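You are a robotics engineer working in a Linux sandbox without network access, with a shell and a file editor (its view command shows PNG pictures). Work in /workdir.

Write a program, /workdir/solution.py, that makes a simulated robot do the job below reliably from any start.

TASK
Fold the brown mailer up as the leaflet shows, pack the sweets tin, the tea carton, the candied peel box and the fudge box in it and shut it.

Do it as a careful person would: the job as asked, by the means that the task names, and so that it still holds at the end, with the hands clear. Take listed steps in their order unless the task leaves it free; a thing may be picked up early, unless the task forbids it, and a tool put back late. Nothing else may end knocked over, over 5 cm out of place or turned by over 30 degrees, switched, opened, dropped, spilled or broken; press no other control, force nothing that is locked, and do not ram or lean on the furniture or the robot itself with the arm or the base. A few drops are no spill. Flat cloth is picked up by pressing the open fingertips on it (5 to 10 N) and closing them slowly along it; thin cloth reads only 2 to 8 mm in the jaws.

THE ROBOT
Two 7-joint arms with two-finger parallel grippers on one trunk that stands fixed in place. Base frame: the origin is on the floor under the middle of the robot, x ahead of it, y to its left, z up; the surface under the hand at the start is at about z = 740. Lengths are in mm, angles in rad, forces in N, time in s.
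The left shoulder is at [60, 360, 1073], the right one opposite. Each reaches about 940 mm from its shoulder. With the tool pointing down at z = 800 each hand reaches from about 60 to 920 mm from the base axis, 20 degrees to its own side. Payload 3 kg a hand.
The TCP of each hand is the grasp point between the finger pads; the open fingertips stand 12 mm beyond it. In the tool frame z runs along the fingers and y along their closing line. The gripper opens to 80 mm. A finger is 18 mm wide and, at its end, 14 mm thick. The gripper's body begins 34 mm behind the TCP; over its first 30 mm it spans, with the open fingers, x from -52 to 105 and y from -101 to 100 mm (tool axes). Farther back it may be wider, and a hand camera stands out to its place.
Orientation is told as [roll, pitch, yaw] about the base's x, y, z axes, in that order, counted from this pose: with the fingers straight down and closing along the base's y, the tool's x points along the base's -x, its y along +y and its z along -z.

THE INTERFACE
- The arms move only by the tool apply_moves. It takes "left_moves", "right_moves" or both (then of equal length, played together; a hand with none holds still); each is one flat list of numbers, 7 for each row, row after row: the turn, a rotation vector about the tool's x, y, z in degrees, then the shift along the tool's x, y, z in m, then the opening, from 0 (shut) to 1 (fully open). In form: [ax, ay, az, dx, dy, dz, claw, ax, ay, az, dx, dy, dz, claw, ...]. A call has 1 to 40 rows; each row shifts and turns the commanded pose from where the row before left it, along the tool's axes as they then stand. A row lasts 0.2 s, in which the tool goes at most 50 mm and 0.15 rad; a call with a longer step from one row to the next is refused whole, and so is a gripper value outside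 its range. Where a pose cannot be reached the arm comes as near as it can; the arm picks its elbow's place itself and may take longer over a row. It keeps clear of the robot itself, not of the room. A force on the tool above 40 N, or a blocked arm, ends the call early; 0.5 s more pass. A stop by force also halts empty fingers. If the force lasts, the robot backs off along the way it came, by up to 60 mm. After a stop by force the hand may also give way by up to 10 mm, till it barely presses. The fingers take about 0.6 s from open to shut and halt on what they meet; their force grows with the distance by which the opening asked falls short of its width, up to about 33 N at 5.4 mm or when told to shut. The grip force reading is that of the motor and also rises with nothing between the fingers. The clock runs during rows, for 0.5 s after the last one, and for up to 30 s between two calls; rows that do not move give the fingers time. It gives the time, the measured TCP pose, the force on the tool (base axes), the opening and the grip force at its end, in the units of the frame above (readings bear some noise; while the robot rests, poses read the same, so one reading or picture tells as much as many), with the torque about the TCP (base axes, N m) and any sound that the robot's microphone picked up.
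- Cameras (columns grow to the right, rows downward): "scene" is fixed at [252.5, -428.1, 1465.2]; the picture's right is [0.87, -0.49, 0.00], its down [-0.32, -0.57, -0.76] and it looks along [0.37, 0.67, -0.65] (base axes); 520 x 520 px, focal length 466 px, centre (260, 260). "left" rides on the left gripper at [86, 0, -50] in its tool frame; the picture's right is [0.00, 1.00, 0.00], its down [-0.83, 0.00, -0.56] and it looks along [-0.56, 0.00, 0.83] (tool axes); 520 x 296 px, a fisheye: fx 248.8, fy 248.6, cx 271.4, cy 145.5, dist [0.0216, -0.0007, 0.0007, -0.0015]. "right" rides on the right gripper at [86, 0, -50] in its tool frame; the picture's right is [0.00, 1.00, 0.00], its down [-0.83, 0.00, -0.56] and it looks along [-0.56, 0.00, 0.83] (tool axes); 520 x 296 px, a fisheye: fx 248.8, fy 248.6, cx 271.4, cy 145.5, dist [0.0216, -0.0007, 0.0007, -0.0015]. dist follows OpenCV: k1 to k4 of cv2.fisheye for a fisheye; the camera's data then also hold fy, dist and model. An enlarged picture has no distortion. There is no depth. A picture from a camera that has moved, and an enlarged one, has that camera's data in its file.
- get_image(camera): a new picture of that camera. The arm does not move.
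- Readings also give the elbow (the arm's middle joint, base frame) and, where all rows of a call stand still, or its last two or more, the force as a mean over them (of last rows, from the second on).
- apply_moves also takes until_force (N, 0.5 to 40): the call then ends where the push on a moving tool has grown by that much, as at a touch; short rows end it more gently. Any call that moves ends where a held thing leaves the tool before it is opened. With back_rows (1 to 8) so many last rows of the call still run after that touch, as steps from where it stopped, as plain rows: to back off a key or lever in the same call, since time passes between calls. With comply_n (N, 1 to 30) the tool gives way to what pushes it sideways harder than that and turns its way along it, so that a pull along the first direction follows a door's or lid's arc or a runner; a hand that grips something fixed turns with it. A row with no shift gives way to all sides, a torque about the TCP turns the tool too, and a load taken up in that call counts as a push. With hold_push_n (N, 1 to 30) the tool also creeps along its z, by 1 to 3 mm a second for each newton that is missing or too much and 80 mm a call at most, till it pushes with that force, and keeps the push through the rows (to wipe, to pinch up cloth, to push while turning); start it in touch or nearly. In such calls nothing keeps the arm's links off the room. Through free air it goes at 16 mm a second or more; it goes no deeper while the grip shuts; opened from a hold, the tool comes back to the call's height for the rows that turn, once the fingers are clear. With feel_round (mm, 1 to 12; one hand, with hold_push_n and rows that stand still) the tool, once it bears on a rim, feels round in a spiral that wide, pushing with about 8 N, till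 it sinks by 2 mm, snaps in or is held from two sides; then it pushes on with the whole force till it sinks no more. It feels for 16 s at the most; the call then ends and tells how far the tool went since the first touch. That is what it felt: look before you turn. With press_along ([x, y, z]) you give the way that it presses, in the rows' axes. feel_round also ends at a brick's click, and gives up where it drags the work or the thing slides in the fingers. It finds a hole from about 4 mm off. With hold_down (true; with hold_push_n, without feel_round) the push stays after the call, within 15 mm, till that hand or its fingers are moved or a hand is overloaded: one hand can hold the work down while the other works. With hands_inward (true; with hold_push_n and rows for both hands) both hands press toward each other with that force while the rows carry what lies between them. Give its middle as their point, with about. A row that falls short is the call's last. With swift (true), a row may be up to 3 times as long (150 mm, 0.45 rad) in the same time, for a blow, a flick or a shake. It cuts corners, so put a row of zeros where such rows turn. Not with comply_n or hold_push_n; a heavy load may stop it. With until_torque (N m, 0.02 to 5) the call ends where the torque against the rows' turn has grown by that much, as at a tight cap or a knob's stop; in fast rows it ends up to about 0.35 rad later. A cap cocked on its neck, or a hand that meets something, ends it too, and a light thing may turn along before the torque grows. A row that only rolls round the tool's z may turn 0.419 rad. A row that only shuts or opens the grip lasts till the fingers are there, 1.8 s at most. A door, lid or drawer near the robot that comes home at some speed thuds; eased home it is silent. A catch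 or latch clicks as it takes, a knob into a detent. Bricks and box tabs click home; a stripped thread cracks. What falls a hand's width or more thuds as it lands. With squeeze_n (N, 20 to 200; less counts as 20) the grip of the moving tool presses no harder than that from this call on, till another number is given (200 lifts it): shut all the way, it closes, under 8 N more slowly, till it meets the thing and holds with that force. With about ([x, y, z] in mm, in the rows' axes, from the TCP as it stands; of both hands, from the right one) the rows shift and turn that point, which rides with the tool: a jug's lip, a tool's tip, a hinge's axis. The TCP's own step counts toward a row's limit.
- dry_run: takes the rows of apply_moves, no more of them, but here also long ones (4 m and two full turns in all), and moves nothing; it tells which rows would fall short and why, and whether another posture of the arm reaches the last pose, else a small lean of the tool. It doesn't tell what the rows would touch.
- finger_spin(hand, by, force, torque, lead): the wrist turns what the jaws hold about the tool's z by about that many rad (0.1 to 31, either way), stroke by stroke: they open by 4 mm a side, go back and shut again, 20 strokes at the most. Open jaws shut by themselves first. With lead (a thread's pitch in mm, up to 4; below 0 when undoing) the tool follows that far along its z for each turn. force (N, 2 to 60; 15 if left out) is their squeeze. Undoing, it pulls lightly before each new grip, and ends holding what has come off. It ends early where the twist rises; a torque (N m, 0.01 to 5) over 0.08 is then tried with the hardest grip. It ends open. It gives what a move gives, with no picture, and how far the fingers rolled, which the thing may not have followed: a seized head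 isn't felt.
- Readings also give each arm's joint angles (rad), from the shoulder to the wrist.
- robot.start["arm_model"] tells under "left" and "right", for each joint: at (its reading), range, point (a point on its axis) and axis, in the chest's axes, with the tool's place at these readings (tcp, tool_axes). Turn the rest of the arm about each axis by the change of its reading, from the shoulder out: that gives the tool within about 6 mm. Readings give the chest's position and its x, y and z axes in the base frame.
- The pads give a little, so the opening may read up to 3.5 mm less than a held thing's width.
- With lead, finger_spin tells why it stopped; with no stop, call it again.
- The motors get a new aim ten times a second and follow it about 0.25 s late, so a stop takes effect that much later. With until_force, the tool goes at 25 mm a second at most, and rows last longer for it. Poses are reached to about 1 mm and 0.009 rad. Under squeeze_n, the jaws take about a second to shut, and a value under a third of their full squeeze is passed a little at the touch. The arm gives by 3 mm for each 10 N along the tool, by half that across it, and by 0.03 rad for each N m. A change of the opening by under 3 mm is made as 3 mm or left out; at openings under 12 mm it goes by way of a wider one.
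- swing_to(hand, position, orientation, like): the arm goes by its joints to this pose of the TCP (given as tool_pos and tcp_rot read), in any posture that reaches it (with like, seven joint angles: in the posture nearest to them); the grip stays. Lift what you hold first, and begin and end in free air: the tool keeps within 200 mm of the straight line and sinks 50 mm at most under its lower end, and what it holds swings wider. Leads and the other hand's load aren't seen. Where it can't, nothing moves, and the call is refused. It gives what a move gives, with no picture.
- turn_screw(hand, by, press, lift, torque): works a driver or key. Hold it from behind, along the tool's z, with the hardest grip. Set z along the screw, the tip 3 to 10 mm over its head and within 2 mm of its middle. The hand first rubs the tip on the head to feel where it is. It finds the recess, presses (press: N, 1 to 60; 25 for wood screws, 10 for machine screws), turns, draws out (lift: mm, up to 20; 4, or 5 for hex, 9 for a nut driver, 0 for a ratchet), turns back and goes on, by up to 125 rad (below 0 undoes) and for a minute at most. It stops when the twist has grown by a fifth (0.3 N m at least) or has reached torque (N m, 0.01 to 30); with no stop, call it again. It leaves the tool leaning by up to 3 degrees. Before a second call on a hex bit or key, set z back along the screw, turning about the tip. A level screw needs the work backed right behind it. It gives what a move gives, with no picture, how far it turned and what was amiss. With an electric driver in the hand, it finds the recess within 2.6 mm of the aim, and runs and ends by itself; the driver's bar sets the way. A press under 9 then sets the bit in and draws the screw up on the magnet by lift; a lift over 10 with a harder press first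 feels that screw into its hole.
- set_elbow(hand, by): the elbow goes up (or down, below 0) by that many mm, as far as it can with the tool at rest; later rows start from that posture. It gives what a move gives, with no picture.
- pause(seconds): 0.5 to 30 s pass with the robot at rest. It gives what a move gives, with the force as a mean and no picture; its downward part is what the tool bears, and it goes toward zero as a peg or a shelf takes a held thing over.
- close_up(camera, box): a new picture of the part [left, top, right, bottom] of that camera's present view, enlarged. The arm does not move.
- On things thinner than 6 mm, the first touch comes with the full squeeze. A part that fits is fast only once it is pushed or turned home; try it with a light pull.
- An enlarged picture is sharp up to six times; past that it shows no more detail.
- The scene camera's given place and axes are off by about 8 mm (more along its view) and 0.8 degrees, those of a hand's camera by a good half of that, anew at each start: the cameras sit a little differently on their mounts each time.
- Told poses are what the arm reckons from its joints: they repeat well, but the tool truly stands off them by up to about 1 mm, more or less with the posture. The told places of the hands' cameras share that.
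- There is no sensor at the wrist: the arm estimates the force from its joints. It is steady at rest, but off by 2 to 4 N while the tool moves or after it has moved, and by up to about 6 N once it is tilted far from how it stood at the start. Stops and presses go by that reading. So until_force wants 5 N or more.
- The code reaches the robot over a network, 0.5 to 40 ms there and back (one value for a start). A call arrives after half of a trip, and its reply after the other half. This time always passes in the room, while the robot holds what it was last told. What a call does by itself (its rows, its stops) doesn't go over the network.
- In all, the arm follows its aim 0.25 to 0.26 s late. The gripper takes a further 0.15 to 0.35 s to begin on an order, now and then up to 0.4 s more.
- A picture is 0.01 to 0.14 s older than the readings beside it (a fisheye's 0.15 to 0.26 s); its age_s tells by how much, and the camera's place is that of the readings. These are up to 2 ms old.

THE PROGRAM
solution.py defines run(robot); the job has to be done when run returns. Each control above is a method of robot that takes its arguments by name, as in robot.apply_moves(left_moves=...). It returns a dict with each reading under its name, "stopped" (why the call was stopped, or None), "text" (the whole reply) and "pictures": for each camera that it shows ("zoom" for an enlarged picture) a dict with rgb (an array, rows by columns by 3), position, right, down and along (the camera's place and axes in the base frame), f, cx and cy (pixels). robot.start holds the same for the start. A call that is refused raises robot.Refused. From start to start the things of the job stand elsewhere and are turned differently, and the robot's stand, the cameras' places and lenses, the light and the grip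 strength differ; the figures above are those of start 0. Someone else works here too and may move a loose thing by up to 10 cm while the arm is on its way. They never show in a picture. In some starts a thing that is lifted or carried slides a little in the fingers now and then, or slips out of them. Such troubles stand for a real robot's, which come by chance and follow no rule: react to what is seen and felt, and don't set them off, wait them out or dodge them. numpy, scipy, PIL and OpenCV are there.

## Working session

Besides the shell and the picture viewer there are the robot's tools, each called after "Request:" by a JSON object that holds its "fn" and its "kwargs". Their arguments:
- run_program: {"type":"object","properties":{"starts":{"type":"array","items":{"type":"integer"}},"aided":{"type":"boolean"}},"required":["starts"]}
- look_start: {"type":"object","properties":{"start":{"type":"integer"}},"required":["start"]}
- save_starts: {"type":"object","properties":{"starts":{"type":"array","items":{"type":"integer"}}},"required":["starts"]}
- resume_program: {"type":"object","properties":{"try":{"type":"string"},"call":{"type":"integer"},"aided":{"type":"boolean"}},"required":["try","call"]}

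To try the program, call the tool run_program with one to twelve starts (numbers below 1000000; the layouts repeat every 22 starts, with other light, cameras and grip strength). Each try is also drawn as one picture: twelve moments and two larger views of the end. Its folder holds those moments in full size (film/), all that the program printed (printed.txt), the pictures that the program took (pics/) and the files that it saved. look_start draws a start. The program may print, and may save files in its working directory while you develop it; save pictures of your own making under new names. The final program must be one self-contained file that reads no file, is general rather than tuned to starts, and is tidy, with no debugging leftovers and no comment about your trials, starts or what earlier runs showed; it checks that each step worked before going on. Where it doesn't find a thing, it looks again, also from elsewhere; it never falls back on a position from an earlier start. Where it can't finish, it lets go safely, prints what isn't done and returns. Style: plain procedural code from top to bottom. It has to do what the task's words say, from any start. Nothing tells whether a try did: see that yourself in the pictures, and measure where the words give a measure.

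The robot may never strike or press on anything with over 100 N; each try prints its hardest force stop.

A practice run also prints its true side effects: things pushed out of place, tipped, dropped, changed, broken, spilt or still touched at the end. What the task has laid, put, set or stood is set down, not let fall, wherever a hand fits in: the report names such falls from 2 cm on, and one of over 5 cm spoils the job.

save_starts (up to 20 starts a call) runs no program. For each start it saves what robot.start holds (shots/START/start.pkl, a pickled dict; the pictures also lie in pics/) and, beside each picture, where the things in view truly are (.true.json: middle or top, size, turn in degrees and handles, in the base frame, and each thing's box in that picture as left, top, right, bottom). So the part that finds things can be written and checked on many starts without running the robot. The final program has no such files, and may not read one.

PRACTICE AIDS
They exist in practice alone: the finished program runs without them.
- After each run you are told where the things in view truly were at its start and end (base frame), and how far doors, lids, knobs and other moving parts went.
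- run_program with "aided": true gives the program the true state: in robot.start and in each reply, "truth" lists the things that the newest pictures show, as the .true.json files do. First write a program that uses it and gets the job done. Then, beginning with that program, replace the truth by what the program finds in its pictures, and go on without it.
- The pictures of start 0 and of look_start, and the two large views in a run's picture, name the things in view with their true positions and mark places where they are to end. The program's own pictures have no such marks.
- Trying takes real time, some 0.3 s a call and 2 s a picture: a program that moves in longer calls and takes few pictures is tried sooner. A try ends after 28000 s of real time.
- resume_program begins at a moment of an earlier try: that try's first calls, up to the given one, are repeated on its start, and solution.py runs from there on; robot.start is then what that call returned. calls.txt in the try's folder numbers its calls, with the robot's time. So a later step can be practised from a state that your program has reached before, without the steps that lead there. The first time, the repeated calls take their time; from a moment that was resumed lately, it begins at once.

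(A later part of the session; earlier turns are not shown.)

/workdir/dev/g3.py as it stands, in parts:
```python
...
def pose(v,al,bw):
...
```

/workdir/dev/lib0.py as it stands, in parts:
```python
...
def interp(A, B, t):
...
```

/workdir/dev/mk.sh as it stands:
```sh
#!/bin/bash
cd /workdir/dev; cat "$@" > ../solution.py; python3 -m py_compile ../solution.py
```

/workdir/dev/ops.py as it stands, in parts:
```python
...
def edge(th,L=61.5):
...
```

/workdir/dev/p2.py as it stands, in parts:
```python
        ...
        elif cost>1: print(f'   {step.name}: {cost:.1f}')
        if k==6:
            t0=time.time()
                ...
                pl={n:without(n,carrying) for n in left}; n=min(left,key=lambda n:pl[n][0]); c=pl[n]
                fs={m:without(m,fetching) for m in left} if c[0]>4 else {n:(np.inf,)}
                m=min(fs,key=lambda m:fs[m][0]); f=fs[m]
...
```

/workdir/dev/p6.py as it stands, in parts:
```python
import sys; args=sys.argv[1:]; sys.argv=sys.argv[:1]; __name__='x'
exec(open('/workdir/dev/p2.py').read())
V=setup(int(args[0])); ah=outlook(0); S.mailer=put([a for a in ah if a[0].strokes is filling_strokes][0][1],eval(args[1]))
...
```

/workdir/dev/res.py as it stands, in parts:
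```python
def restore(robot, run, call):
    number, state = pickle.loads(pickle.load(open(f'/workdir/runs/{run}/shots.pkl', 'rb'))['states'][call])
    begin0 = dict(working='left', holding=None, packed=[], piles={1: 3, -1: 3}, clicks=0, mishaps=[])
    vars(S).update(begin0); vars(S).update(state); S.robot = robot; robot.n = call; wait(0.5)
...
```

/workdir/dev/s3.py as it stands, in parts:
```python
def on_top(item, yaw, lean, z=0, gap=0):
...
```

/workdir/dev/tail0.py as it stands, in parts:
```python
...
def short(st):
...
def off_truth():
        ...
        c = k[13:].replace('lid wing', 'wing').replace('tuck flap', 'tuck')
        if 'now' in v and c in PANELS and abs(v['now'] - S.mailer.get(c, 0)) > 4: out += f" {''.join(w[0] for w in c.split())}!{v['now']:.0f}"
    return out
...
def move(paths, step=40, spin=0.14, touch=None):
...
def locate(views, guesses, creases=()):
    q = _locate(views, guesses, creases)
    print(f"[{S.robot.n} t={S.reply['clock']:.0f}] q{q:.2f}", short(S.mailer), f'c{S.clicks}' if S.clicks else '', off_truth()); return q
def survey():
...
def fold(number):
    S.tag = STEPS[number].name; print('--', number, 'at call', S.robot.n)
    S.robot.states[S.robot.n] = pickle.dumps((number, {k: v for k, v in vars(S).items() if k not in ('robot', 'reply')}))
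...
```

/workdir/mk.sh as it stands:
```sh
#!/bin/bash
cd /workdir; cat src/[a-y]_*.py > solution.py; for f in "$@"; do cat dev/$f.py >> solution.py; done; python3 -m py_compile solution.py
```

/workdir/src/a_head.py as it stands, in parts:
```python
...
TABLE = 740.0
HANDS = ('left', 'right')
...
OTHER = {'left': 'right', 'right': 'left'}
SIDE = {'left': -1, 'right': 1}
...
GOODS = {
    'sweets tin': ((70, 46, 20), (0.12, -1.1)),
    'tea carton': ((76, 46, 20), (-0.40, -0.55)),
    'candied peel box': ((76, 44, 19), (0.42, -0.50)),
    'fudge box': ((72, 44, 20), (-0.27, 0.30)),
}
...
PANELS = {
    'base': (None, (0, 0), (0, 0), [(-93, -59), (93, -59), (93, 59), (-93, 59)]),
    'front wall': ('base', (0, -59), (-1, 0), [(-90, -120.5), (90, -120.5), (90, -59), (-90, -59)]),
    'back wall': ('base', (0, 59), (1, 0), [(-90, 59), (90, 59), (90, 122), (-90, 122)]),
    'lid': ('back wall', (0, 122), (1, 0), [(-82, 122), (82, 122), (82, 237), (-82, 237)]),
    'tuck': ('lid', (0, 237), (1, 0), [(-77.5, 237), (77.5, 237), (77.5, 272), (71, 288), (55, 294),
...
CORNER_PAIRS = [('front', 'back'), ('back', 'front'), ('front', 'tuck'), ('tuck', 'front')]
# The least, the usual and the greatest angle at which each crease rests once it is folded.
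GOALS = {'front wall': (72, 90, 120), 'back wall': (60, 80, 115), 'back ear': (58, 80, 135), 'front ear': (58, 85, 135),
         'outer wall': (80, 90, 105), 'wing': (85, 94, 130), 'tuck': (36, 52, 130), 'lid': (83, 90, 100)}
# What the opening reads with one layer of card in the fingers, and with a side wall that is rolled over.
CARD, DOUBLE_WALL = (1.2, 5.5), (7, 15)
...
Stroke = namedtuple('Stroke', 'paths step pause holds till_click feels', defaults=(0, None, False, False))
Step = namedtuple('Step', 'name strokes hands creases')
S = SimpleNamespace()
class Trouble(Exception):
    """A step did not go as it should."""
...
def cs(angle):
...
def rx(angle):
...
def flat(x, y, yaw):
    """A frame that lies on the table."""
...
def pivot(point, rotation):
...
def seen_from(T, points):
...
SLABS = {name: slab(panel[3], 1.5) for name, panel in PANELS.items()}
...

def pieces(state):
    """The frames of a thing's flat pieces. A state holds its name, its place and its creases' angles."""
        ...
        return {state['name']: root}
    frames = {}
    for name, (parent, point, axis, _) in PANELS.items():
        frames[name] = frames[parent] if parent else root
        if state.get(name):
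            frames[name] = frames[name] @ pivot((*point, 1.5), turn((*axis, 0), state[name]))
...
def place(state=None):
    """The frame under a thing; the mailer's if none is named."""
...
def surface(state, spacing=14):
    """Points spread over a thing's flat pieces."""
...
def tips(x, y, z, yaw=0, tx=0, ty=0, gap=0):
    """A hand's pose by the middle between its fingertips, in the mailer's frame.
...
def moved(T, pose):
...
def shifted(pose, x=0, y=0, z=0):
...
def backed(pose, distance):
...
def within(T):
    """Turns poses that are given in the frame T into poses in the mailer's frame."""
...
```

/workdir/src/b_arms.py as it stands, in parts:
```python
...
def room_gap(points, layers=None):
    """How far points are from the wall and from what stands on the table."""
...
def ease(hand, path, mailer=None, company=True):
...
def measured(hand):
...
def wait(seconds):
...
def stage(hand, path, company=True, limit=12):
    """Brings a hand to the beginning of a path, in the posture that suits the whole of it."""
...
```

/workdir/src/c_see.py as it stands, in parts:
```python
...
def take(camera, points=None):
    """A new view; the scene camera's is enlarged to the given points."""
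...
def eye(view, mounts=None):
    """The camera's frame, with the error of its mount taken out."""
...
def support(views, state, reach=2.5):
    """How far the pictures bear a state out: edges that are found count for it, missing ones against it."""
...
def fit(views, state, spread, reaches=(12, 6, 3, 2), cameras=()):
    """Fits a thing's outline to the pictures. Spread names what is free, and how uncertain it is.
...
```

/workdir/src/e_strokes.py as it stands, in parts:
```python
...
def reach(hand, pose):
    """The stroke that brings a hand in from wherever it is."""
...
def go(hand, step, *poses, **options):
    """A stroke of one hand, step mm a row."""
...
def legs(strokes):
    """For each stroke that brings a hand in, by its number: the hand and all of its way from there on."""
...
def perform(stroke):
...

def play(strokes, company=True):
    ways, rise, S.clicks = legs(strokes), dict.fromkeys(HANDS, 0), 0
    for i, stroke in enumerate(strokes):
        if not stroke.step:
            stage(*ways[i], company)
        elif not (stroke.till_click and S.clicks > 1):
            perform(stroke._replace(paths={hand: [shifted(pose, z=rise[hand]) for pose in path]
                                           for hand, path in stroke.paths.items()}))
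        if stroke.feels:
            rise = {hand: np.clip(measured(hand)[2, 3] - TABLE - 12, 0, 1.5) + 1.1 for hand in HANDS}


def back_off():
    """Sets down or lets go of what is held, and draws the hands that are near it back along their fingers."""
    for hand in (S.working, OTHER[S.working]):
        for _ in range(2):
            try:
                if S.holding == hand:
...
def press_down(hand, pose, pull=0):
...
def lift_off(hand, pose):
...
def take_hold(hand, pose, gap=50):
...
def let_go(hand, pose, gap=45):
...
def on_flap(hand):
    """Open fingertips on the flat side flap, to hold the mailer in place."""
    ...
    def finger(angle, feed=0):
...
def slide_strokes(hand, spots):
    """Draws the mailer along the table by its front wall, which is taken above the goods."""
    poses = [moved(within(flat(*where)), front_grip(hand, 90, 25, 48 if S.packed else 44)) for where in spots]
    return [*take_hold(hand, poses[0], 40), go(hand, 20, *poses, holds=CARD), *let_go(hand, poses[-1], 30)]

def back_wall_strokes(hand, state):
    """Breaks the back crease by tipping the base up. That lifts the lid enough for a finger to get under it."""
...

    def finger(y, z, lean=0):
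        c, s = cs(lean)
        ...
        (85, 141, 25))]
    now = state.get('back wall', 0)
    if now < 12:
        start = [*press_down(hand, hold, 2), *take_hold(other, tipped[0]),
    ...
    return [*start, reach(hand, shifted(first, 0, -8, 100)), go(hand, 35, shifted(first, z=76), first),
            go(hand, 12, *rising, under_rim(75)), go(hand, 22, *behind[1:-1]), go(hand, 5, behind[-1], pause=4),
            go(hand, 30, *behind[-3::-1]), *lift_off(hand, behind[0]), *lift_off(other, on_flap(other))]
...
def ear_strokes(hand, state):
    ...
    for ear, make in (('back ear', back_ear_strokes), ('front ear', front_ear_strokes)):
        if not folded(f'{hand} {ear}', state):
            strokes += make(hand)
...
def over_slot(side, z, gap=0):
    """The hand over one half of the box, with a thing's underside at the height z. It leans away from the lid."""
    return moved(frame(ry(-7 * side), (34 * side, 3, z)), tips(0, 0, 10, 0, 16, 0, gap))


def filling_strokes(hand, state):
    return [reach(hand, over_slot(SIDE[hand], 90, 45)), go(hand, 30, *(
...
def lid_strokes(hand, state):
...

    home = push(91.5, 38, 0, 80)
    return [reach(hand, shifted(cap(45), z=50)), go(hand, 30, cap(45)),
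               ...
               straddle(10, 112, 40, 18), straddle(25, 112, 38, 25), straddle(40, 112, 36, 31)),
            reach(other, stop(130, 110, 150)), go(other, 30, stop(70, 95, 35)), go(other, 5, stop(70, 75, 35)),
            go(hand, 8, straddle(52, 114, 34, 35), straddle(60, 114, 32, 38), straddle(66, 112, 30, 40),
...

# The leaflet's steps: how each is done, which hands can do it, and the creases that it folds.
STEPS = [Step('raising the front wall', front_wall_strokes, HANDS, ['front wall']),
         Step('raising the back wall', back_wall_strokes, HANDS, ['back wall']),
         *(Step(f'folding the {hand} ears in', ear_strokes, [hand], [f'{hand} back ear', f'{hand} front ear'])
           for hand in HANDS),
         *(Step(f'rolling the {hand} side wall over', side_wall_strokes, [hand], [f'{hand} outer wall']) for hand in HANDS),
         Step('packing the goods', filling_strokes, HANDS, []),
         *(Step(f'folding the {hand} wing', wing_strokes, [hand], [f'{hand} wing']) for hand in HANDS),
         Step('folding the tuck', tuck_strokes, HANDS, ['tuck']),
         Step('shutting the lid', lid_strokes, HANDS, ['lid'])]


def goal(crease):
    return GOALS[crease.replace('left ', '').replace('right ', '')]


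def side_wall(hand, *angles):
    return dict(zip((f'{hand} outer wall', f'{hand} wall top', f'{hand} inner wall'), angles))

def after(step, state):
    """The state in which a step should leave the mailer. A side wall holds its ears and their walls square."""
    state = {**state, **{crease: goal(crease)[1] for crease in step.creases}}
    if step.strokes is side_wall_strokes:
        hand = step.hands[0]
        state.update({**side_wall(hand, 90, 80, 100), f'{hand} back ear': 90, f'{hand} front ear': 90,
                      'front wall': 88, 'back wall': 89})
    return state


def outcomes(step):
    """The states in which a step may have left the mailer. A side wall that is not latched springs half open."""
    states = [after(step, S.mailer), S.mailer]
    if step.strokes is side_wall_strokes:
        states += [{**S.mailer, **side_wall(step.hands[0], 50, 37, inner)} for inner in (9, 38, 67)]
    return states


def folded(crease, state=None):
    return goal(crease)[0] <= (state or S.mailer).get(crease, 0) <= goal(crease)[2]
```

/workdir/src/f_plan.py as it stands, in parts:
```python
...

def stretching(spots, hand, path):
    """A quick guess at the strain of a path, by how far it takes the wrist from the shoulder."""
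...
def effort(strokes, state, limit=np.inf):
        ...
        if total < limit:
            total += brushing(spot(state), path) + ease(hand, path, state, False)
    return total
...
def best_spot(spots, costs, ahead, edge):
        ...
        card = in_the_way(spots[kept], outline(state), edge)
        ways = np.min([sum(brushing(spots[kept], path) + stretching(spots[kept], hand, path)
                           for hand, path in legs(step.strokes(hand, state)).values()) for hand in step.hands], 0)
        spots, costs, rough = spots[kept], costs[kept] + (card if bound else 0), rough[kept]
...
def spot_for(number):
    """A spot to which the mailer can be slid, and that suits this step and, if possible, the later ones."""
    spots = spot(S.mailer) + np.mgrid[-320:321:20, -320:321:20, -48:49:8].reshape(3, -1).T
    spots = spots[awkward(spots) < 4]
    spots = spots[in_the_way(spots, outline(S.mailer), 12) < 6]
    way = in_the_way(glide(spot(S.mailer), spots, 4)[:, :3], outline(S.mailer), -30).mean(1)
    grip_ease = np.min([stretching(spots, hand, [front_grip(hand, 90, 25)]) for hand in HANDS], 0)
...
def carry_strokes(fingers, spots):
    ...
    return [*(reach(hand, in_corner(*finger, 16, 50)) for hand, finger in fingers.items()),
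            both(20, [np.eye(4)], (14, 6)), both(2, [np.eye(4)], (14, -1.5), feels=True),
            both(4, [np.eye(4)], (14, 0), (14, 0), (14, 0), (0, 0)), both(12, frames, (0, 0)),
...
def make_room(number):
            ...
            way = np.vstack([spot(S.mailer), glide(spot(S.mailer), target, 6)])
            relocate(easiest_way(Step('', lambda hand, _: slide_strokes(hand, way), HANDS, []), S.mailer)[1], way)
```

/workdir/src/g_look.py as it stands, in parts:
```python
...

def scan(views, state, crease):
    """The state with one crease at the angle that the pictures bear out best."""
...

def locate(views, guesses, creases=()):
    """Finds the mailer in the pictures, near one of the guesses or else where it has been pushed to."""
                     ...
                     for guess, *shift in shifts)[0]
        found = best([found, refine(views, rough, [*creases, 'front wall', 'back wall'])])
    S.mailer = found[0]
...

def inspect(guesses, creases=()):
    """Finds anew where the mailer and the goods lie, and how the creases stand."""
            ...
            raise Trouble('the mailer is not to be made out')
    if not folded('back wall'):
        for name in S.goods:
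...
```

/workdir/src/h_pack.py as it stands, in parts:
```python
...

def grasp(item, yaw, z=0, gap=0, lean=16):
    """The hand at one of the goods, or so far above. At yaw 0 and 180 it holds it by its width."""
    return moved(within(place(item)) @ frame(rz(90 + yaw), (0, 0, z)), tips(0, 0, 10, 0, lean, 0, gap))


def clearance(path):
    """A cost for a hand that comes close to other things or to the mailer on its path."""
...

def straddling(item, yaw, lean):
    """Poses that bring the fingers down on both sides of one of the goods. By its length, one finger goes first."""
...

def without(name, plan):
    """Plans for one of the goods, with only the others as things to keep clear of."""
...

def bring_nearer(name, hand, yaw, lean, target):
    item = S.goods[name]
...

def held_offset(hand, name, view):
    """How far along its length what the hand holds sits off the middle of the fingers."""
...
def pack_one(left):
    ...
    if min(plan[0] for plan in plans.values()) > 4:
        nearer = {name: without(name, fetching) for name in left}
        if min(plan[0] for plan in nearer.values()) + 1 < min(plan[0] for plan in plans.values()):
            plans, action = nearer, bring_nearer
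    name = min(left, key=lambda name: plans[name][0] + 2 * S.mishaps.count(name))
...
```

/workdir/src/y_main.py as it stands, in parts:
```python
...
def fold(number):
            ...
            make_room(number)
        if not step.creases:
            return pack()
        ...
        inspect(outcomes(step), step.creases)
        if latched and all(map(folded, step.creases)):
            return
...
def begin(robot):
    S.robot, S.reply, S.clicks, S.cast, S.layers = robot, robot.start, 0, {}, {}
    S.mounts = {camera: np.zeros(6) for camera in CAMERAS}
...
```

```bash
cd /workdir && python3 - <<'EOF'
def edit(p, *pairs):
    s=open(p).read()
    for a,b in pairs:
        if isinstance(a,tuple):
            i=s.index(a[0]); j=s.index(a[1],i) if a[1] else len(s); s=s[:i]+b+s[j:]
        else:
            assert a in s,(p,a); s=s.replace(a,b)
    open(p,'w').write(s)
open('dev/ed.py','w').write('''def edit(p, *pairs):
    p='/workdir/'+p; s=open(p).read()
    for a,b in pairs:
        if isinstance(a,tuple):
            i=s.index(a[0]); j=s.index(a[1],i) if a[1] else len(s); s=s[:i]+b+s[j:]
        else:
            assert a in s,(p,a); s=s.replace(a,b)
    open(p,'w').write(s)
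''')
edit('src/a_head.py',
 (("# The least, the usual","# What the opening"),""),
 ("Step = namedtuple('Step', 'name strokes hands creases')","# A step names its creases, each with the least, the usual and the greatest angle at which it then rests.\nStep = namedtuple('Step', 'name strokes hands creases')"),
 ('''    frames = {}
    for name, (parent, point, axis, _) in PANELS.items():
        frames[name] = frames[parent] if parent else root
''','''    frames = {}
    for name, (parent, point, axis, _) in PANELS.items():
        frames[name] = frames[parent] if parent else root @ tilt(state)
'''),
 ('''def pieces(state):''','''def tilt(state):
    """While the back crease is only a little bent, the lid stays on the table and the base tips up instead."""
    angle = state.get('back wall', 0)
    return pivot((0, 59, 1.5), rx(-angle * (angle < 25)))


def pieces(state):'''))
edit('src/e_strokes.py',
 (("def play(strokes","def back_off"),'''def play(strokes, company=True):
    """Plays strokes. Just before the first touch, it makes sure that the mailer is still in its place."""
    ways, rise, S.clicks = legs(strokes), dict.fromkeys(HANDS, 0), 0
    first = next(i for i, stroke in enumerate(strokes) if stroke.step)
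    for i, stroke in enumerate(strokes):
        if i == first:
            confirm()
        if not stroke.step:
            stage(*ways[i], company)
        elif not (stroke.till_click and S.clicks > 1):
            perform(stroke._replace(paths={hand: [shifted(pose, z=rise[hand]) for pose in path]
                                           for hand, path in stroke.paths.items()}))
        if stroke.feels:
            rise = {hand: np.clip(measured(hand)[2, 3] - TABLE - 12, 0, 1.5) + 1.1 for hand in HANDS}


'''),
 ("moved(within(flat(*where)), front_grip(hand, 90, 25, 48 if S.packed else 44)) for where in spots]",
  "moved(within(flat(*where)) @ tilt(S.mailer), front_grip(hand, 90, 25, 48 if S.packed else 44))\n             for where in spots]"),
 (("def back_wall_strokes","    def finger(y, z, lean=0)"),'''def back_crease_strokes(hand, state):
    """Breaks the back crease by tipping the base up. That lifts the lid enough for a finger to get under it."""
    other, side = OTHER[hand], SIDE[hand]
    hold = tips(side * 55, 137, 5.8, side * 90, 0, side * 18, 80)
    tipped = [moved(pivot((0, 59, 1.5), rx(-angle)), front_grip(other, np.interp(angle, (0, 40, 60), (90, 76, 74))))
              for angle in np.linspace(0, 58, 7)]
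    return [*press_down(hand, hold, 2), *take_hold(other, tipped[0]),
            go(other, 15, *tipped[1:], pause=3, holds=CARD), go(other, 15, *tipped[:0:-1], holds=CARD),
            *let_go(other, tipped[1]), *lift_off(hand, hold)]


def back_wall_strokes(hand, state):
    """One hand holds the base flat. The other gets under the lid's rim and takes the back wall well past upright."""
    other, side, now = OTHER[hand], SIDE[hand], state.get('back wall', 0)

'''),
 (("    now = state.get('back wall', 0)\n    if now < 12:","            go(hand, 12, *rising, under_rim(75))"),'''    first = finger(302, 4) if now < 25 else shifted(under_rim(now), 0, 20, -12)
    rising = [under_rim(angle) for angle in (5, 10, 15, 20, 25, 30, 37, 45, 55, 65) if angle > now or now < 25]
    return [*press_down(other, on_flap(other)),
            reach(hand, shifted(first, 0, -8, 100)), go(hand, 35, shifted(first, z=76), first),
'''),
 ("if not folded(f'{hand} {ear}', state):","if state.get(f'{hand} {ear}', 0) < EAR[0]:"),
 (("    home = push(91.5","            reach(other, stop(130"),'''    now, home = state.get('lid', 0), push(91.5, 38, 0, 80)
    if now > 65:
        return [*press_down(hand, shifted(push(now, 38, 0, 80), z=8))[:2], go(hand, 5, home, pause=1), *lift_off(hand, home)]
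    closing = [moved(pivot((0, 60, 64.5), rx(now)), pose) for pose in (
        shifted(cap(45), z=50), *map(cap, (45, 60, 75, 90)), straddle(0, 102, 46, 9, 2), straddle(0, 112, 40, 14))]
    closing += [straddle(lid, 112, *points) for lid, *points in ((10, 40, 18), (25, 38, 25), (40, 36, 31)) if lid > now]
    return [reach(hand, closing[0]), go(hand, 30, closing[1]), go(hand, 8, *closing[2:]),
'''),
 (("# The leaflet's steps","def side_wall(hand"),'''# The leaflet's steps: how each is done, which hands can do it, and the creases that it folds.
EAR = 58, 82, 135
STEPS = [Step('raising the front wall', front_wall_strokes, HANDS, {'front wall': (72, 90, 130)}),
         Step('breaking the back crease', back_crease_strokes, HANDS, {'back wall': (6, 13, 90)}),
         Step('raising the back wall', back_wall_strokes, HANDS, {'back wall': (60, 78, 120)}),
         *(Step(f'folding the {hand} ears in', ear_strokes, [hand], {f'{hand} back ear': EAR, f'{hand} front ear': EAR})
           for hand in HANDS),
         *(Step(f'rolling the {hand} side wall over', side_wall_strokes, [hand], {f'{hand} outer wall': (80, 90, 90)})
           for hand in HANDS),
         Step('packing the goods', filling_strokes, HANDS, {}),
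         *(Step(f'folding the {hand} wing', wing_strokes, [hand], {f'{hand} wing': (85, 94, 130)}) for hand in HANDS),
         Step('folding the tuck', tuck_strokes, HANDS, {'tuck': (36, 52, 110)}),
         Step('shutting the lid', lid_strokes, HANDS, {'lid': (84, 90, 90)})]


'''),
 (("def after(step, state):",None),'''def after(step, state):
    """The state in which a step should leave the mailer. A side wall holds its ears and their walls square."""
    state = {**state, **{crease: usual for crease, (_, usual, _) in step.creases.items()}}
    if step.strokes is side_wall_strokes:
        hand = step.hands[0]
        state.update({**side_wall(hand, 90, 80, 100), f'{hand} back ear': 90, f'{hand} front ear': 90,
                      'front wall': 89, 'back wall': 90})
    if step.strokes is lid_strokes:
        state['tuck'] = 90
    return state


def outcomes(step):
    """The states in which a step may have left the mailer. A side wall that is not latched springs half open."""
    states = [after(step, S.mailer), S.mailer]
    if step.strokes is side_wall_strokes:
        states += [{**S.mailer, **side_wall(step.hands[0], 50, 37, inner)} for inner in (9, 38, 67)]
    return states


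def held_square(state):
    """The creases that latched side walls hold, so that their angles need no fitting."""
    hands = [hand for hand in HANDS if state.get(f'{hand} wall top', 0) > 60 and state[f'{hand} outer wall'] > 80]
    parts = [f'{hand} {part}' for hand in hands for part in ('outer wall', 'front ear', 'back ear')]
    return parts + ['front wall', 'back wall'] * (len(hands) == 2)
'''))
edit('src/g_look.py',
 (("def scan(","def locate("),'''def scan(views, state, crease, most):
    """The state with one crease at the angle that the pictures bear out best."""
    angles = np.append(np.arange(most, -48 if 'ear' in crease else -1, -3), state.get(crease, 0))
    scores = [support(views, {**state, crease: angle}, 4) for angle in angles]
    return {**state, crease: angles[np.argmax(scores + 5 * np.exp(-((angles - angles[-1]) / 15) ** 2))]}


def refine(views, state, creases):
    """Fits the mailer's place, the given creases with the ears that hang on them, and then all that is raised."""
    state = fit(views, state, dict(x=15, y=15, yaw=5), (16, 9, 5))[0]
    for name, (parent, *_) in PANELS.items():
        if name in creases:
            state = scan(views, state, name, creases[name][2])
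        elif parent in creases and 'ear' in name and state[parent] > 30:
            state = scan(views, state, name, 30)
    raised = {name: 5 for name, (parent, *_) in PANELS.items() if (state.get(name) or state.get(parent, 0) > 30)
              and not name.endswith(('wall top', 'inner wall')) and name not in held_square(state)}
    return fit(views, state, dict(x=5, y=5, yaw=2, **raised), (7, 4, 2.5, 2))


'''),
 ("refine(views, rough, [*creases, 'front wall', 'back wall'])","refine(views, rough, creases)"),
 ("if not folded('back wall'):","if S.mailer.get('back wall', 0) < 60:"),
 ("def inspect(",'''def confirm():
    """Makes sure that the mailer has not been moved while the arm was on its way. Never twice in a row does it object."""
    known, objected, S.objected = S.mailer, S.objected, False
    wait(0.5)
    locate([take(hand) for hand in HANDS], [known])
    found, S.mailer = S.mailer, known
    if not objected and np.linalg.norm((spot(found) - spot(known)) / (10, 10, 5)) > 1:
        S.objected = True
        raise Trouble('the mailer has been moved')


def inspect('''))
edit('src/y_main.py',
 ("if latched and all(map(folded, step.creases)):","if latched and all(S.mailer[crease] >= least for crease, (least, _, _) in step.creases.items()):"),
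 ("S.robot, S.reply, S.clicks, S.cast, S.layers = robot, robot.start, 0, {}, {}","S.robot, S.reply, S.clicks, S.objected, S.cast, S.layers = robot, robot.start, 0, False, {}, {}"))
edit('src/f_plan.py',
 ("both(20, [np.eye(4)], (14, 6)), both(2, [np.eye(4)], (14, -1.5), feels=True),","both(15, [np.eye(4)], (14, 10), (14, 3)), both(0.7, [np.eye(4)], (14, -1), feels=True),"),
 ("Step('', lambda hand, _: slide_strokes(hand, way), HANDS, [])","Step('', lambda hand, _: slide_strokes(hand, way), HANDS, {})"),
 ("def stretching(",'''def unsupported(spots, path):
    """A cost for open fingertips that would press on card where it juts over the table's edge."""
    pressing = [backed(pose, -12).T[:3, 3] for pose in path if pose.gap == 80 and pose.T[2, 3] < 14]
    inside = seen_from(S.table, at_spots(spots, pressing))[..., 0].min(-1) if pressing else np.inf
    return (np.maximum(0, 12 - inside) / 5) ** 2


def stretching('''),
 ("total += brushing(spot(state), path) + ease(hand, path, state, False)","total += brushing(spot(state), path) + unsupported(spot(state), path) + ease(hand, path, state, False)"),
 ("""sum(brushing(spots[kept], path) + stretching(spots[kept], hand, path)
                           for hand""","""sum(brushing(spots[kept], path) + unsupported(spots[kept], path)
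                           + stretching(spots[kept], hand, path) for hand"""))
edit('src/h_pack.py',
 ("def grasp(item, yaw, z=0, gap=0, lean=16):","def grasp(item, yaw, z=0, gap=0):"),
 ("tips(0, 0, 10, 0, lean, 0, gap))\n\n\ndef clearance","tips(0, 0, 10, 0, 16, 0, gap))\n\n\ndef clearance"),
 (("def straddling(","def without("),'''def on_top(item, lean):
    """Shut fingertips on the top of one of the goods, in a frame under its middle."""
    return tips(0, 0, GOODS[item['name']][0][2] + 9 * abs(cs(lean)[1]), 0, lean)


def drawing_path(item, yaw, lean, target):
    start, end = (moved(within(flat(state['x'], state['y'], yaw)), on_top(item, lean)) for state in (item, target))
    return [backed(start, 90), backed(start, 3), shifted(start, z=-2.2), shifted(end, z=-2.2), backed(end, 90)]


def drawing(item):
    """The easiest way to draw one of the goods to where it can be taken: its cost, hand, yaw, lean and target."""
    card, turns = cKDTree(surface(S.mailer)), np.array([(item['x'], item['y'], yaw) for yaw in range(0, 360, 15)])
    presses = []
    for hand, lean in product(HANDS, (12, 30, -12, -28, -44)):
        path = [on_top(item, lean), backed(on_top(item, lean), 90)]
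        costs = brushing(turns, path, card) + stretching(turns, hand, path) + abs(lean) / 60
        presses += [(cost, hand, yaw, lean) for cost, yaw in zip(costs, turns[:, 2])]
    presses = sorted((cost + ease(hand, drawing_path(item, yaw, lean, item), None, False), hand, yaw, lean)
                     for cost, hand, yaw, lean in sorted(presses)[:30])
    spots = spot(item) + np.mgrid[-300:301:20, -300:301:20, :1].reshape(3, -1).T
    ways = spot(item) + np.linspace(0.2, 1, 5)[:, None] * (spots - spot(item))[:, None]
    corners = at_spots(ways, SLABS[item['name']].points[::4])
    room = np.minimum(np.minimum(room_gap(corners), card.query(corners)[0]), seen_from(S.table, corners)[..., 0])
    later = np.linalg.norm(spots - spot(item), axis=1) / 200 + (np.maximum(0, 15 - room.min(-1)) ** 2).sum(1) / 100
    later += np.min([brushing(spots, path, card) + np.min([stretching(spots, hand, path) for hand in HANDS], 0)
                     for path in ([tips(0, 0, 10, yaw, 16, 0, 68)] for yaw in (90, -90))], 0)
    best = (np.inf,)
    for first, hand, yaw, lean in presses[:3]:
        turned, path = ways * (1, 1, 0) + (0, 0, yaw), [on_top(item, lean)]
        rough = later + (brushing(turned, path, card) + stretching(turned, hand, path)).max(1)
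        for _ in range(5):
            i = np.argmin(rough)
            if rough[i] < best[0] - 1:
                target = put(item, spots[i])
                cost = rough[i] + ease(hand, drawing_path(item, yaw, lean, target), None, False) + carrying(target)[0]
                best = min(best, (cost, hand, yaw, lean, target), key=lambda option: option[0])
            rough[np.linalg.norm(spots - spots[i], axis=1) < 60] = np.inf
    return best


'''),
 (("def bring_nearer(","def held_offset("),'''def draw_nearer(name, hand, yaw, lean, target):
    """Draws one of the goods over the table with a light press on its top."""
    item = sight(hand, name, drawing_path(S.goods[name], yaw, lean, target))
    hover, near, start, end, clear = drawing_path(item, yaw, lean, target)
    if move({hand: [hover, backed(near, 22)]}, 25, touch=9) or move({hand: [near]}, 4, touch=9):
        raise Trouble('a finger has met something')
    move({hand: [start]}, 0.7)
    S.goods[name] = target
    move({hand: [end]}, 10)
    move({hand: [clear]}, 25)


'''),
 ("without(name, fetching)","without(name, drawing)"),("nearer, bring_nearer","nearer, draw_nearer"))
edit('dev/p2.py',("without(m,fetching)","without(m,drawing)"),("if k==6:","if not step.creases:"))
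edit('dev/res.py',("clicks=0, mishaps=[]","clicks=0, mishaps=[], objected=False"))
edit('dev/tail0.py',("""    print(f"[{S.robot.n} t={S.reply['clock']:.0f}] q{q:.2f}", short(S.mailer), f'c{S.clicks}' if S.clicks else '', off_truth()); return q""",
"""    full = f"[{S.robot.n} t={S.reply['clock']:.0f}] q{q:.2f} {short(S.mailer)} c{S.clicks} {off_truth()}"
    open('looks.txt', 'a').write(f'{len(views)} ' + full + '\\n')
    if len(views) > 2: print(f"[{S.robot.n}] q{q:.2f}", *(f'{S.mailer[c]:.0f}' for c in creases), spot(S.mailer).round() if not creases else '', f'c{S.clicks}' if S.clicks else '', off_truth())
    return q"""),
 ("print('--', number, 'at call', S.robot.n)","print(f'--{number}@{S.robot.n}', end=' ')"),
 ("> 4: out +=","> 7: out +="))
EOF
./mk.sh tail0; (python3 dev/p2.py 12 7 1 2 > /tmp/a.txt 2>&1 &  python3 dev/p2.py 16 13 3 11 > /tmp/b.txt 2>&1; wait); cat /tmp/a.txt /tmp/b.txt | sed 's/np.float64//g'
```

```text
12 [ 553.  -343.6 -137.1] edge [ 485.6 -297.7 -134.5] 0.7 0
   breaking the back crease: 221.8 -> slide [ 505.6 -317.7  -86.5] 9.7 (2s) 3.5
   raising the back wall: 87.9 -> slide [ 505.6 -277.7 -126.5] 5.7 (2s) 0.0
   folding the right ears in: inf -> slide [ 565.6 -337.7  -86.5] 5.2 (1s) 0.0
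   rolling the left side wall over: 22.2 -> slide [ 585.6 -237.7  -62.5] 3.7 (1s) 0.0
      fetch candied peel box [ 862.1 -290.1   97.6] 4.7 ('right', (330.0), 30) [ 702.1 -470.1   97.6] 11
       candied peel box [ 702.1 -470.1   97.6] 0.2 ('right', 180)
      fetch sweets tin [700.5 -63.7 -21.6] 7.2 ('right', (0.0), -12) [ 780.5 -223.7  -21.6] 22
       sweets tin [ 780.5 -223.7  -21.6] 4.3 ('right', 0)
      fetch tea carton [766.5   6.3 -49.6] 5.7 ('left', (285.0), 30) [726.5 -33.7 -49.6] 37
       tea carton [726.5 -33.7 -49.6] 5.4 ('right', 180)
      fetch fudge box [ 846.8 -111.4   31.9] 9.1 ('right', (90.0), -28) [706.8 -11.4  31.9] 46
       fudge box [706.8 -11.4  31.9] 2.4 ('left', 180)
   folding the left wing: 12.9 -> slide [ 565.6 -297.7  -78.5] 3.9 (2s) 0.0
   folding the right wing: 81.6 -> slide [ 505.6 -317.7  -94.5] 3.0 (1s) 0.5
   folding the tuck: 46.9 -> slide [ 505.6 -277.7 -126.5] 1.9 (1s) 0.4
   shutting the lid: inf -> slide [ 485.6 -337.7  -78.5] 2.5 (1s) 0.7
7 [671.  104.3  20.1] edge [510. 128. -90.] 2.7 1
       sweets tin [490.5 432.4 135.8] 0.5 ('left', 180)
       fudge box [758.9 396.5  93.6] 0.8 ('left', 0)
       candied peel box [628.6 458.4 147. ] 2.5 ('left', 180)
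      fetch tea carton [796.8 495.7  19.1] 1.7 ('left', (330.0), 30) [756.8 395.7  19.1] 4
       tea carton [756.8 395.7  19.1] 0.7 ('left', 0)
   folding the left wing: 68.9 -> slide [510.   8. -90.] 0.0 (1s) 0.0
1 [ 435.6  129.7 -100.3] edge [408. 104. -90.] 1.6 1
   raising the front wall: 1.2
   folding the left ears in: inf -> slide [ 488.   84. -106.] 1.4 (2s) 0.5
   folding the right ears in: 2.1
       sweets tin [634.8 287.8  19. ] 0.3 ('left', 0)
       candied peel box [516.6 454.2  69. ] 0.5 ('left', 180)
       fudge box [677.5 454.4 145.8] 1.5 ('left', 180)
      fetch tea carton [426.9 453.7  10.9] 0.7 ('left', (30.0), 12) [426.9 393.7  10.9] 3
       tea carton [426.9 393.7  10.9] 0.4 ('left', 0)
2 [564.5 153.6 -95.3] edge [510. 140. -90.] 1.1 0
       sweets tin [546.9 437.1  -0.6] 0.3 ('left', 180)
       tea carton [646.1 496.1  42.5] 0.6 ('left', 180)
       fudge box [746.7 364.  178.3] 1.3 ('left', 0)
       candied peel box [755.6 468.   82.8] 3.8 ('left', 0)
   folding the left wing: 7.6 -> slide [510.   0. -90.] 0.0 (1s) 0.0
16 [ 590.  -347.9 -165. ] edge [ 523.5 -267.7 -134.5] 1.2 0
   breaking the back crease: 223.7 -> slide [ 543.5 -287.7  -86.5] 20.2 (2s) 11.7
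   raising the back wall: 91.5 -> slide [ 523.5 -267.7 -126.5] 6.8 (2s) 0.0
   folding the right ears in: 3.6 -> slide [ 603.5 -307.7  -86.5] 5.5 (1s) 0.0
   rolling the left side wall over: 20.6 -> slide [ 583.5 -247.7  -62.5] 4.4 (1s) 0.0
       candied peel box [749.3  -9.6  72.2] 3.0 ('left', 0)
      fetch tea carton [869.4 -40.2 -46.2] 3.7 ('right', (285.0), 30) [709.4 -40.2 -46.2] 10
       tea carton [709.4 -40.2 -46.2] 0.9 ('right', 180)
      fetch sweets tin [ 841.1 -137.4   43.3] 6.4 ('right', (60.0), -28) [701.1 -37.4  43.3] 17
       sweets tin [701.1 -37.4  43.3] 2.2 ('left', 0)
      fetch fudge box [ 824.5 -251.8   58.3] 7.7 ('right', (45.0), -12) [704.5 -71.8  58.3] 20
       fudge box [704.5 -71.8  58.3] 2.4 ('left', 0)
   folding the left wing: 3.7 -> slide [ 583.5 -287.7  -86.5] 3.9 (2s) 0.0
   folding the right wing: 35.9 -> slide [ 503.5 -327.7  -78.5] 6.1 (1s) 3.0
   folding the tuck: 38.3 -> slide [ 523.5 -267.7 -126.5] 2.2 (1s) 0.6
   shutting the lid: inf -> slide [ 483.5 -347.7  -78.5] 2.7 (1s) 0.7
13 [ 441.9  171.1 -153.1] edge [312. 188. -90.] 2.3 0
   folding the left ears in: inf -> slide [ 472.  148. -114.] 3.4 (2s) 0.6
   folding the right ears in: 1.5
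       candied peel box [558.3 400.9 127.1] 0.2 ('left', 0)
       fudge box [401.  420.   99.1] 0.7 ('left', 0)
       sweets tin [316.9 514.5 113.7] 2.8 ('left', 180)
      fetch tea carton [553.9 518.9 146.6] 0.6 ('left', (0.0), 12) [553.9 458.9 146.6] 3
       tea carton [553.9 458.9 146.6] 0.3 ('left', 0)
   folding the left wing: 82.7 -> slide [492.  88. -82.] 0.0 (2s) 0.0
3 [481.5 257.3 -77.6] edge [398.2 263.5 -77.5] 2.1 1
   raising the front wall: 1.1
   breaking the back crease: 1.6
   raising the back wall: 1.6
   folding the left ears in: inf -> slide [ 498.2  243.5 -101.5] 1.2 (5s) 0.3
       fudge box [609.2 476.4 103.8] 0.3 ('left', 0)
       tea carton [526.  605.1  98.9] 0.4 ('left', 180)
       candied peel box [635.8 609.9 125.1] 0.8 ('left', 180)
       sweets tin [397.7 613.6  36.3] 1.1 ('left', 180)
11 [ 372.8  152.3 -101.1] edge [357. 128. -90.] 1.6 1
   raising the front wall: 1.0
   folding the left ears in: inf -> slide [ 477.  108. -106.] 1.9 (2s) 0.7
   folding the right ears in: 1.8
       fudge box [543.5 371.4  20.5] 0.2 ('left', 180)
       candied peel box [472.  470.2  92.3] 0.4 ('left', 180)
       tea carton [683.7 382.7  62. ] 0.5 ('left', 0)
       sweets tin [636.4 483.1 103.9] 0.6 ('left', 180)
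   folding the left wing: 3.1 -> slide [477.  48. -90.] 0.1 (2s) 0.0
```

```bash
cd /workdir && python3 - <<'EOF'
import sys; sys.path.insert(0,'dev')
from ed import edit
edit('src/f_plan.py',("np.mgrid[-320:321:20, -320:321:20, -48:49:8]","np.mgrid[-320:321:20, -320:321:20, -72:73:8]"),
 ("way = in_the_way(glide(spot(S.mailer), spots, 4)[:, :3], outline(S.mailer), -30).mean(1)","way = in_the_way(glide(spot(S.mailer), spots, 6)[:, :5], outline(S.mailer)[::2], -30).max(1)"))
EOF
./mk.sh tail0; (python3 dev/p2.py 12 > /tmp/a.txt 2>&1 &  python3 dev/p2.py 16 > /tmp/b.txt 2>&1; wait); cat /tmp/a.txt /tmp/b.txt | sed 's/np.float64//g' | grep -v '^     '; python3 dev/p4.py 16 "[(543,-287,-86),(543,-287,-70),(523,-307,-78)]" "[1]"
```

```text
12 [ 553.  -343.6 -137.1] edge [ 485.6 -297.7 -134.5] 0.7 0
   breaking the back crease: 221.8 -> slide [ 545.6 -297.7  -62.5] 6.4 (3s) 0.0
   raising the back wall: 219.6 -> slide [ 505.6 -277.7 -126.5] 5.7 (2s) 0.0
   folding the right ears in: inf -> slide [ 565.6 -337.7  -86.5] 5.2 (2s) 0.0
   rolling the left side wall over: 22.2 -> slide [ 585.6 -237.7  -62.5] 3.7 (1s) 0.0
   folding the left wing: 12.9 -> slide [ 565.6 -297.7  -78.5] 3.9 (2s) 0.0
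   folding the right wing: 81.6 -> slide [ 505.6 -317.7  -94.5] 3.0 (1s) 0.5
   folding the tuck: 46.9 -> slide [ 505.6 -277.7 -126.5] 1.9 (1s) 0.4
   shutting the lid: inf -> slide [ 545.6 -297.7  -62.5] 1.4 (1s) 0.0
16 [ 590.  -347.9 -165. ] edge [ 523.5 -267.7 -134.5] 1.2 0
   breaking the back crease: 223.7 -> slide [ 523.5 -307.7  -62.5] 8.7 (2s) 0.0
   raising the back wall: 315.6 -> slide [ 523.5 -267.7 -126.5] 6.6 (2s) 0.0
   folding the right ears in: 3.6 -> slide [ 603.5 -307.7  -86.5] 5.5 (2s) 0.0
   rolling the left side wall over: 20.6 -> slide [ 583.5 -247.7  -62.5] 4.4 (1s) 0.0
   folding the left wing: 3.7 -> slide [ 583.5 -287.7  -86.5] 3.9 (2s) 0.0
   folding the right wing: 35.9 -> slide [ 503.5 -327.7  -78.5] 6.1 (1s) 3.0
   folding the tuck: 38.3 -> slide [ 483.5 -287.7 -134.5] 1.8 (2s) 0.1
   shutting the lid: inf -> slide [ 543.5 -307.7  -62.5] 1.5 (1s) 0.1
[ 590.  -347.9 -165. ] table [ 339.2 -333.3] -44.5 {'sweets tin': array([ 841.1, -137.4,   43.3]), 'tea carton': array([869.4, -40.2, -46.2]), 'candied peel box': array([749.3,  -9.6,  72.2]), 'fudge box': array([ 824.5, -251.8,   58.3])}
(543, -287, -86)
   1 (3.0, [[('l', 0.0, inf), ('r', 0.0, 0.0)], [('r', 0.0, 0.0), ('l', 0.0, 8.9)]])
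(543, -287, -70)
   1 (4.8, [[('l', 0.0, 0.0), ('r', 0.0, 0.0)], [('r', 0.0, 0.0), ('l', 0.0, 0.0)]])
(523, -307, -78)
   1 (3.6, [[('l', 0.0, 0.3), ('r', 0.0, 0.0)], [('r', 0.0, 0.0), ('l', 0.0, 0.0)]])
```

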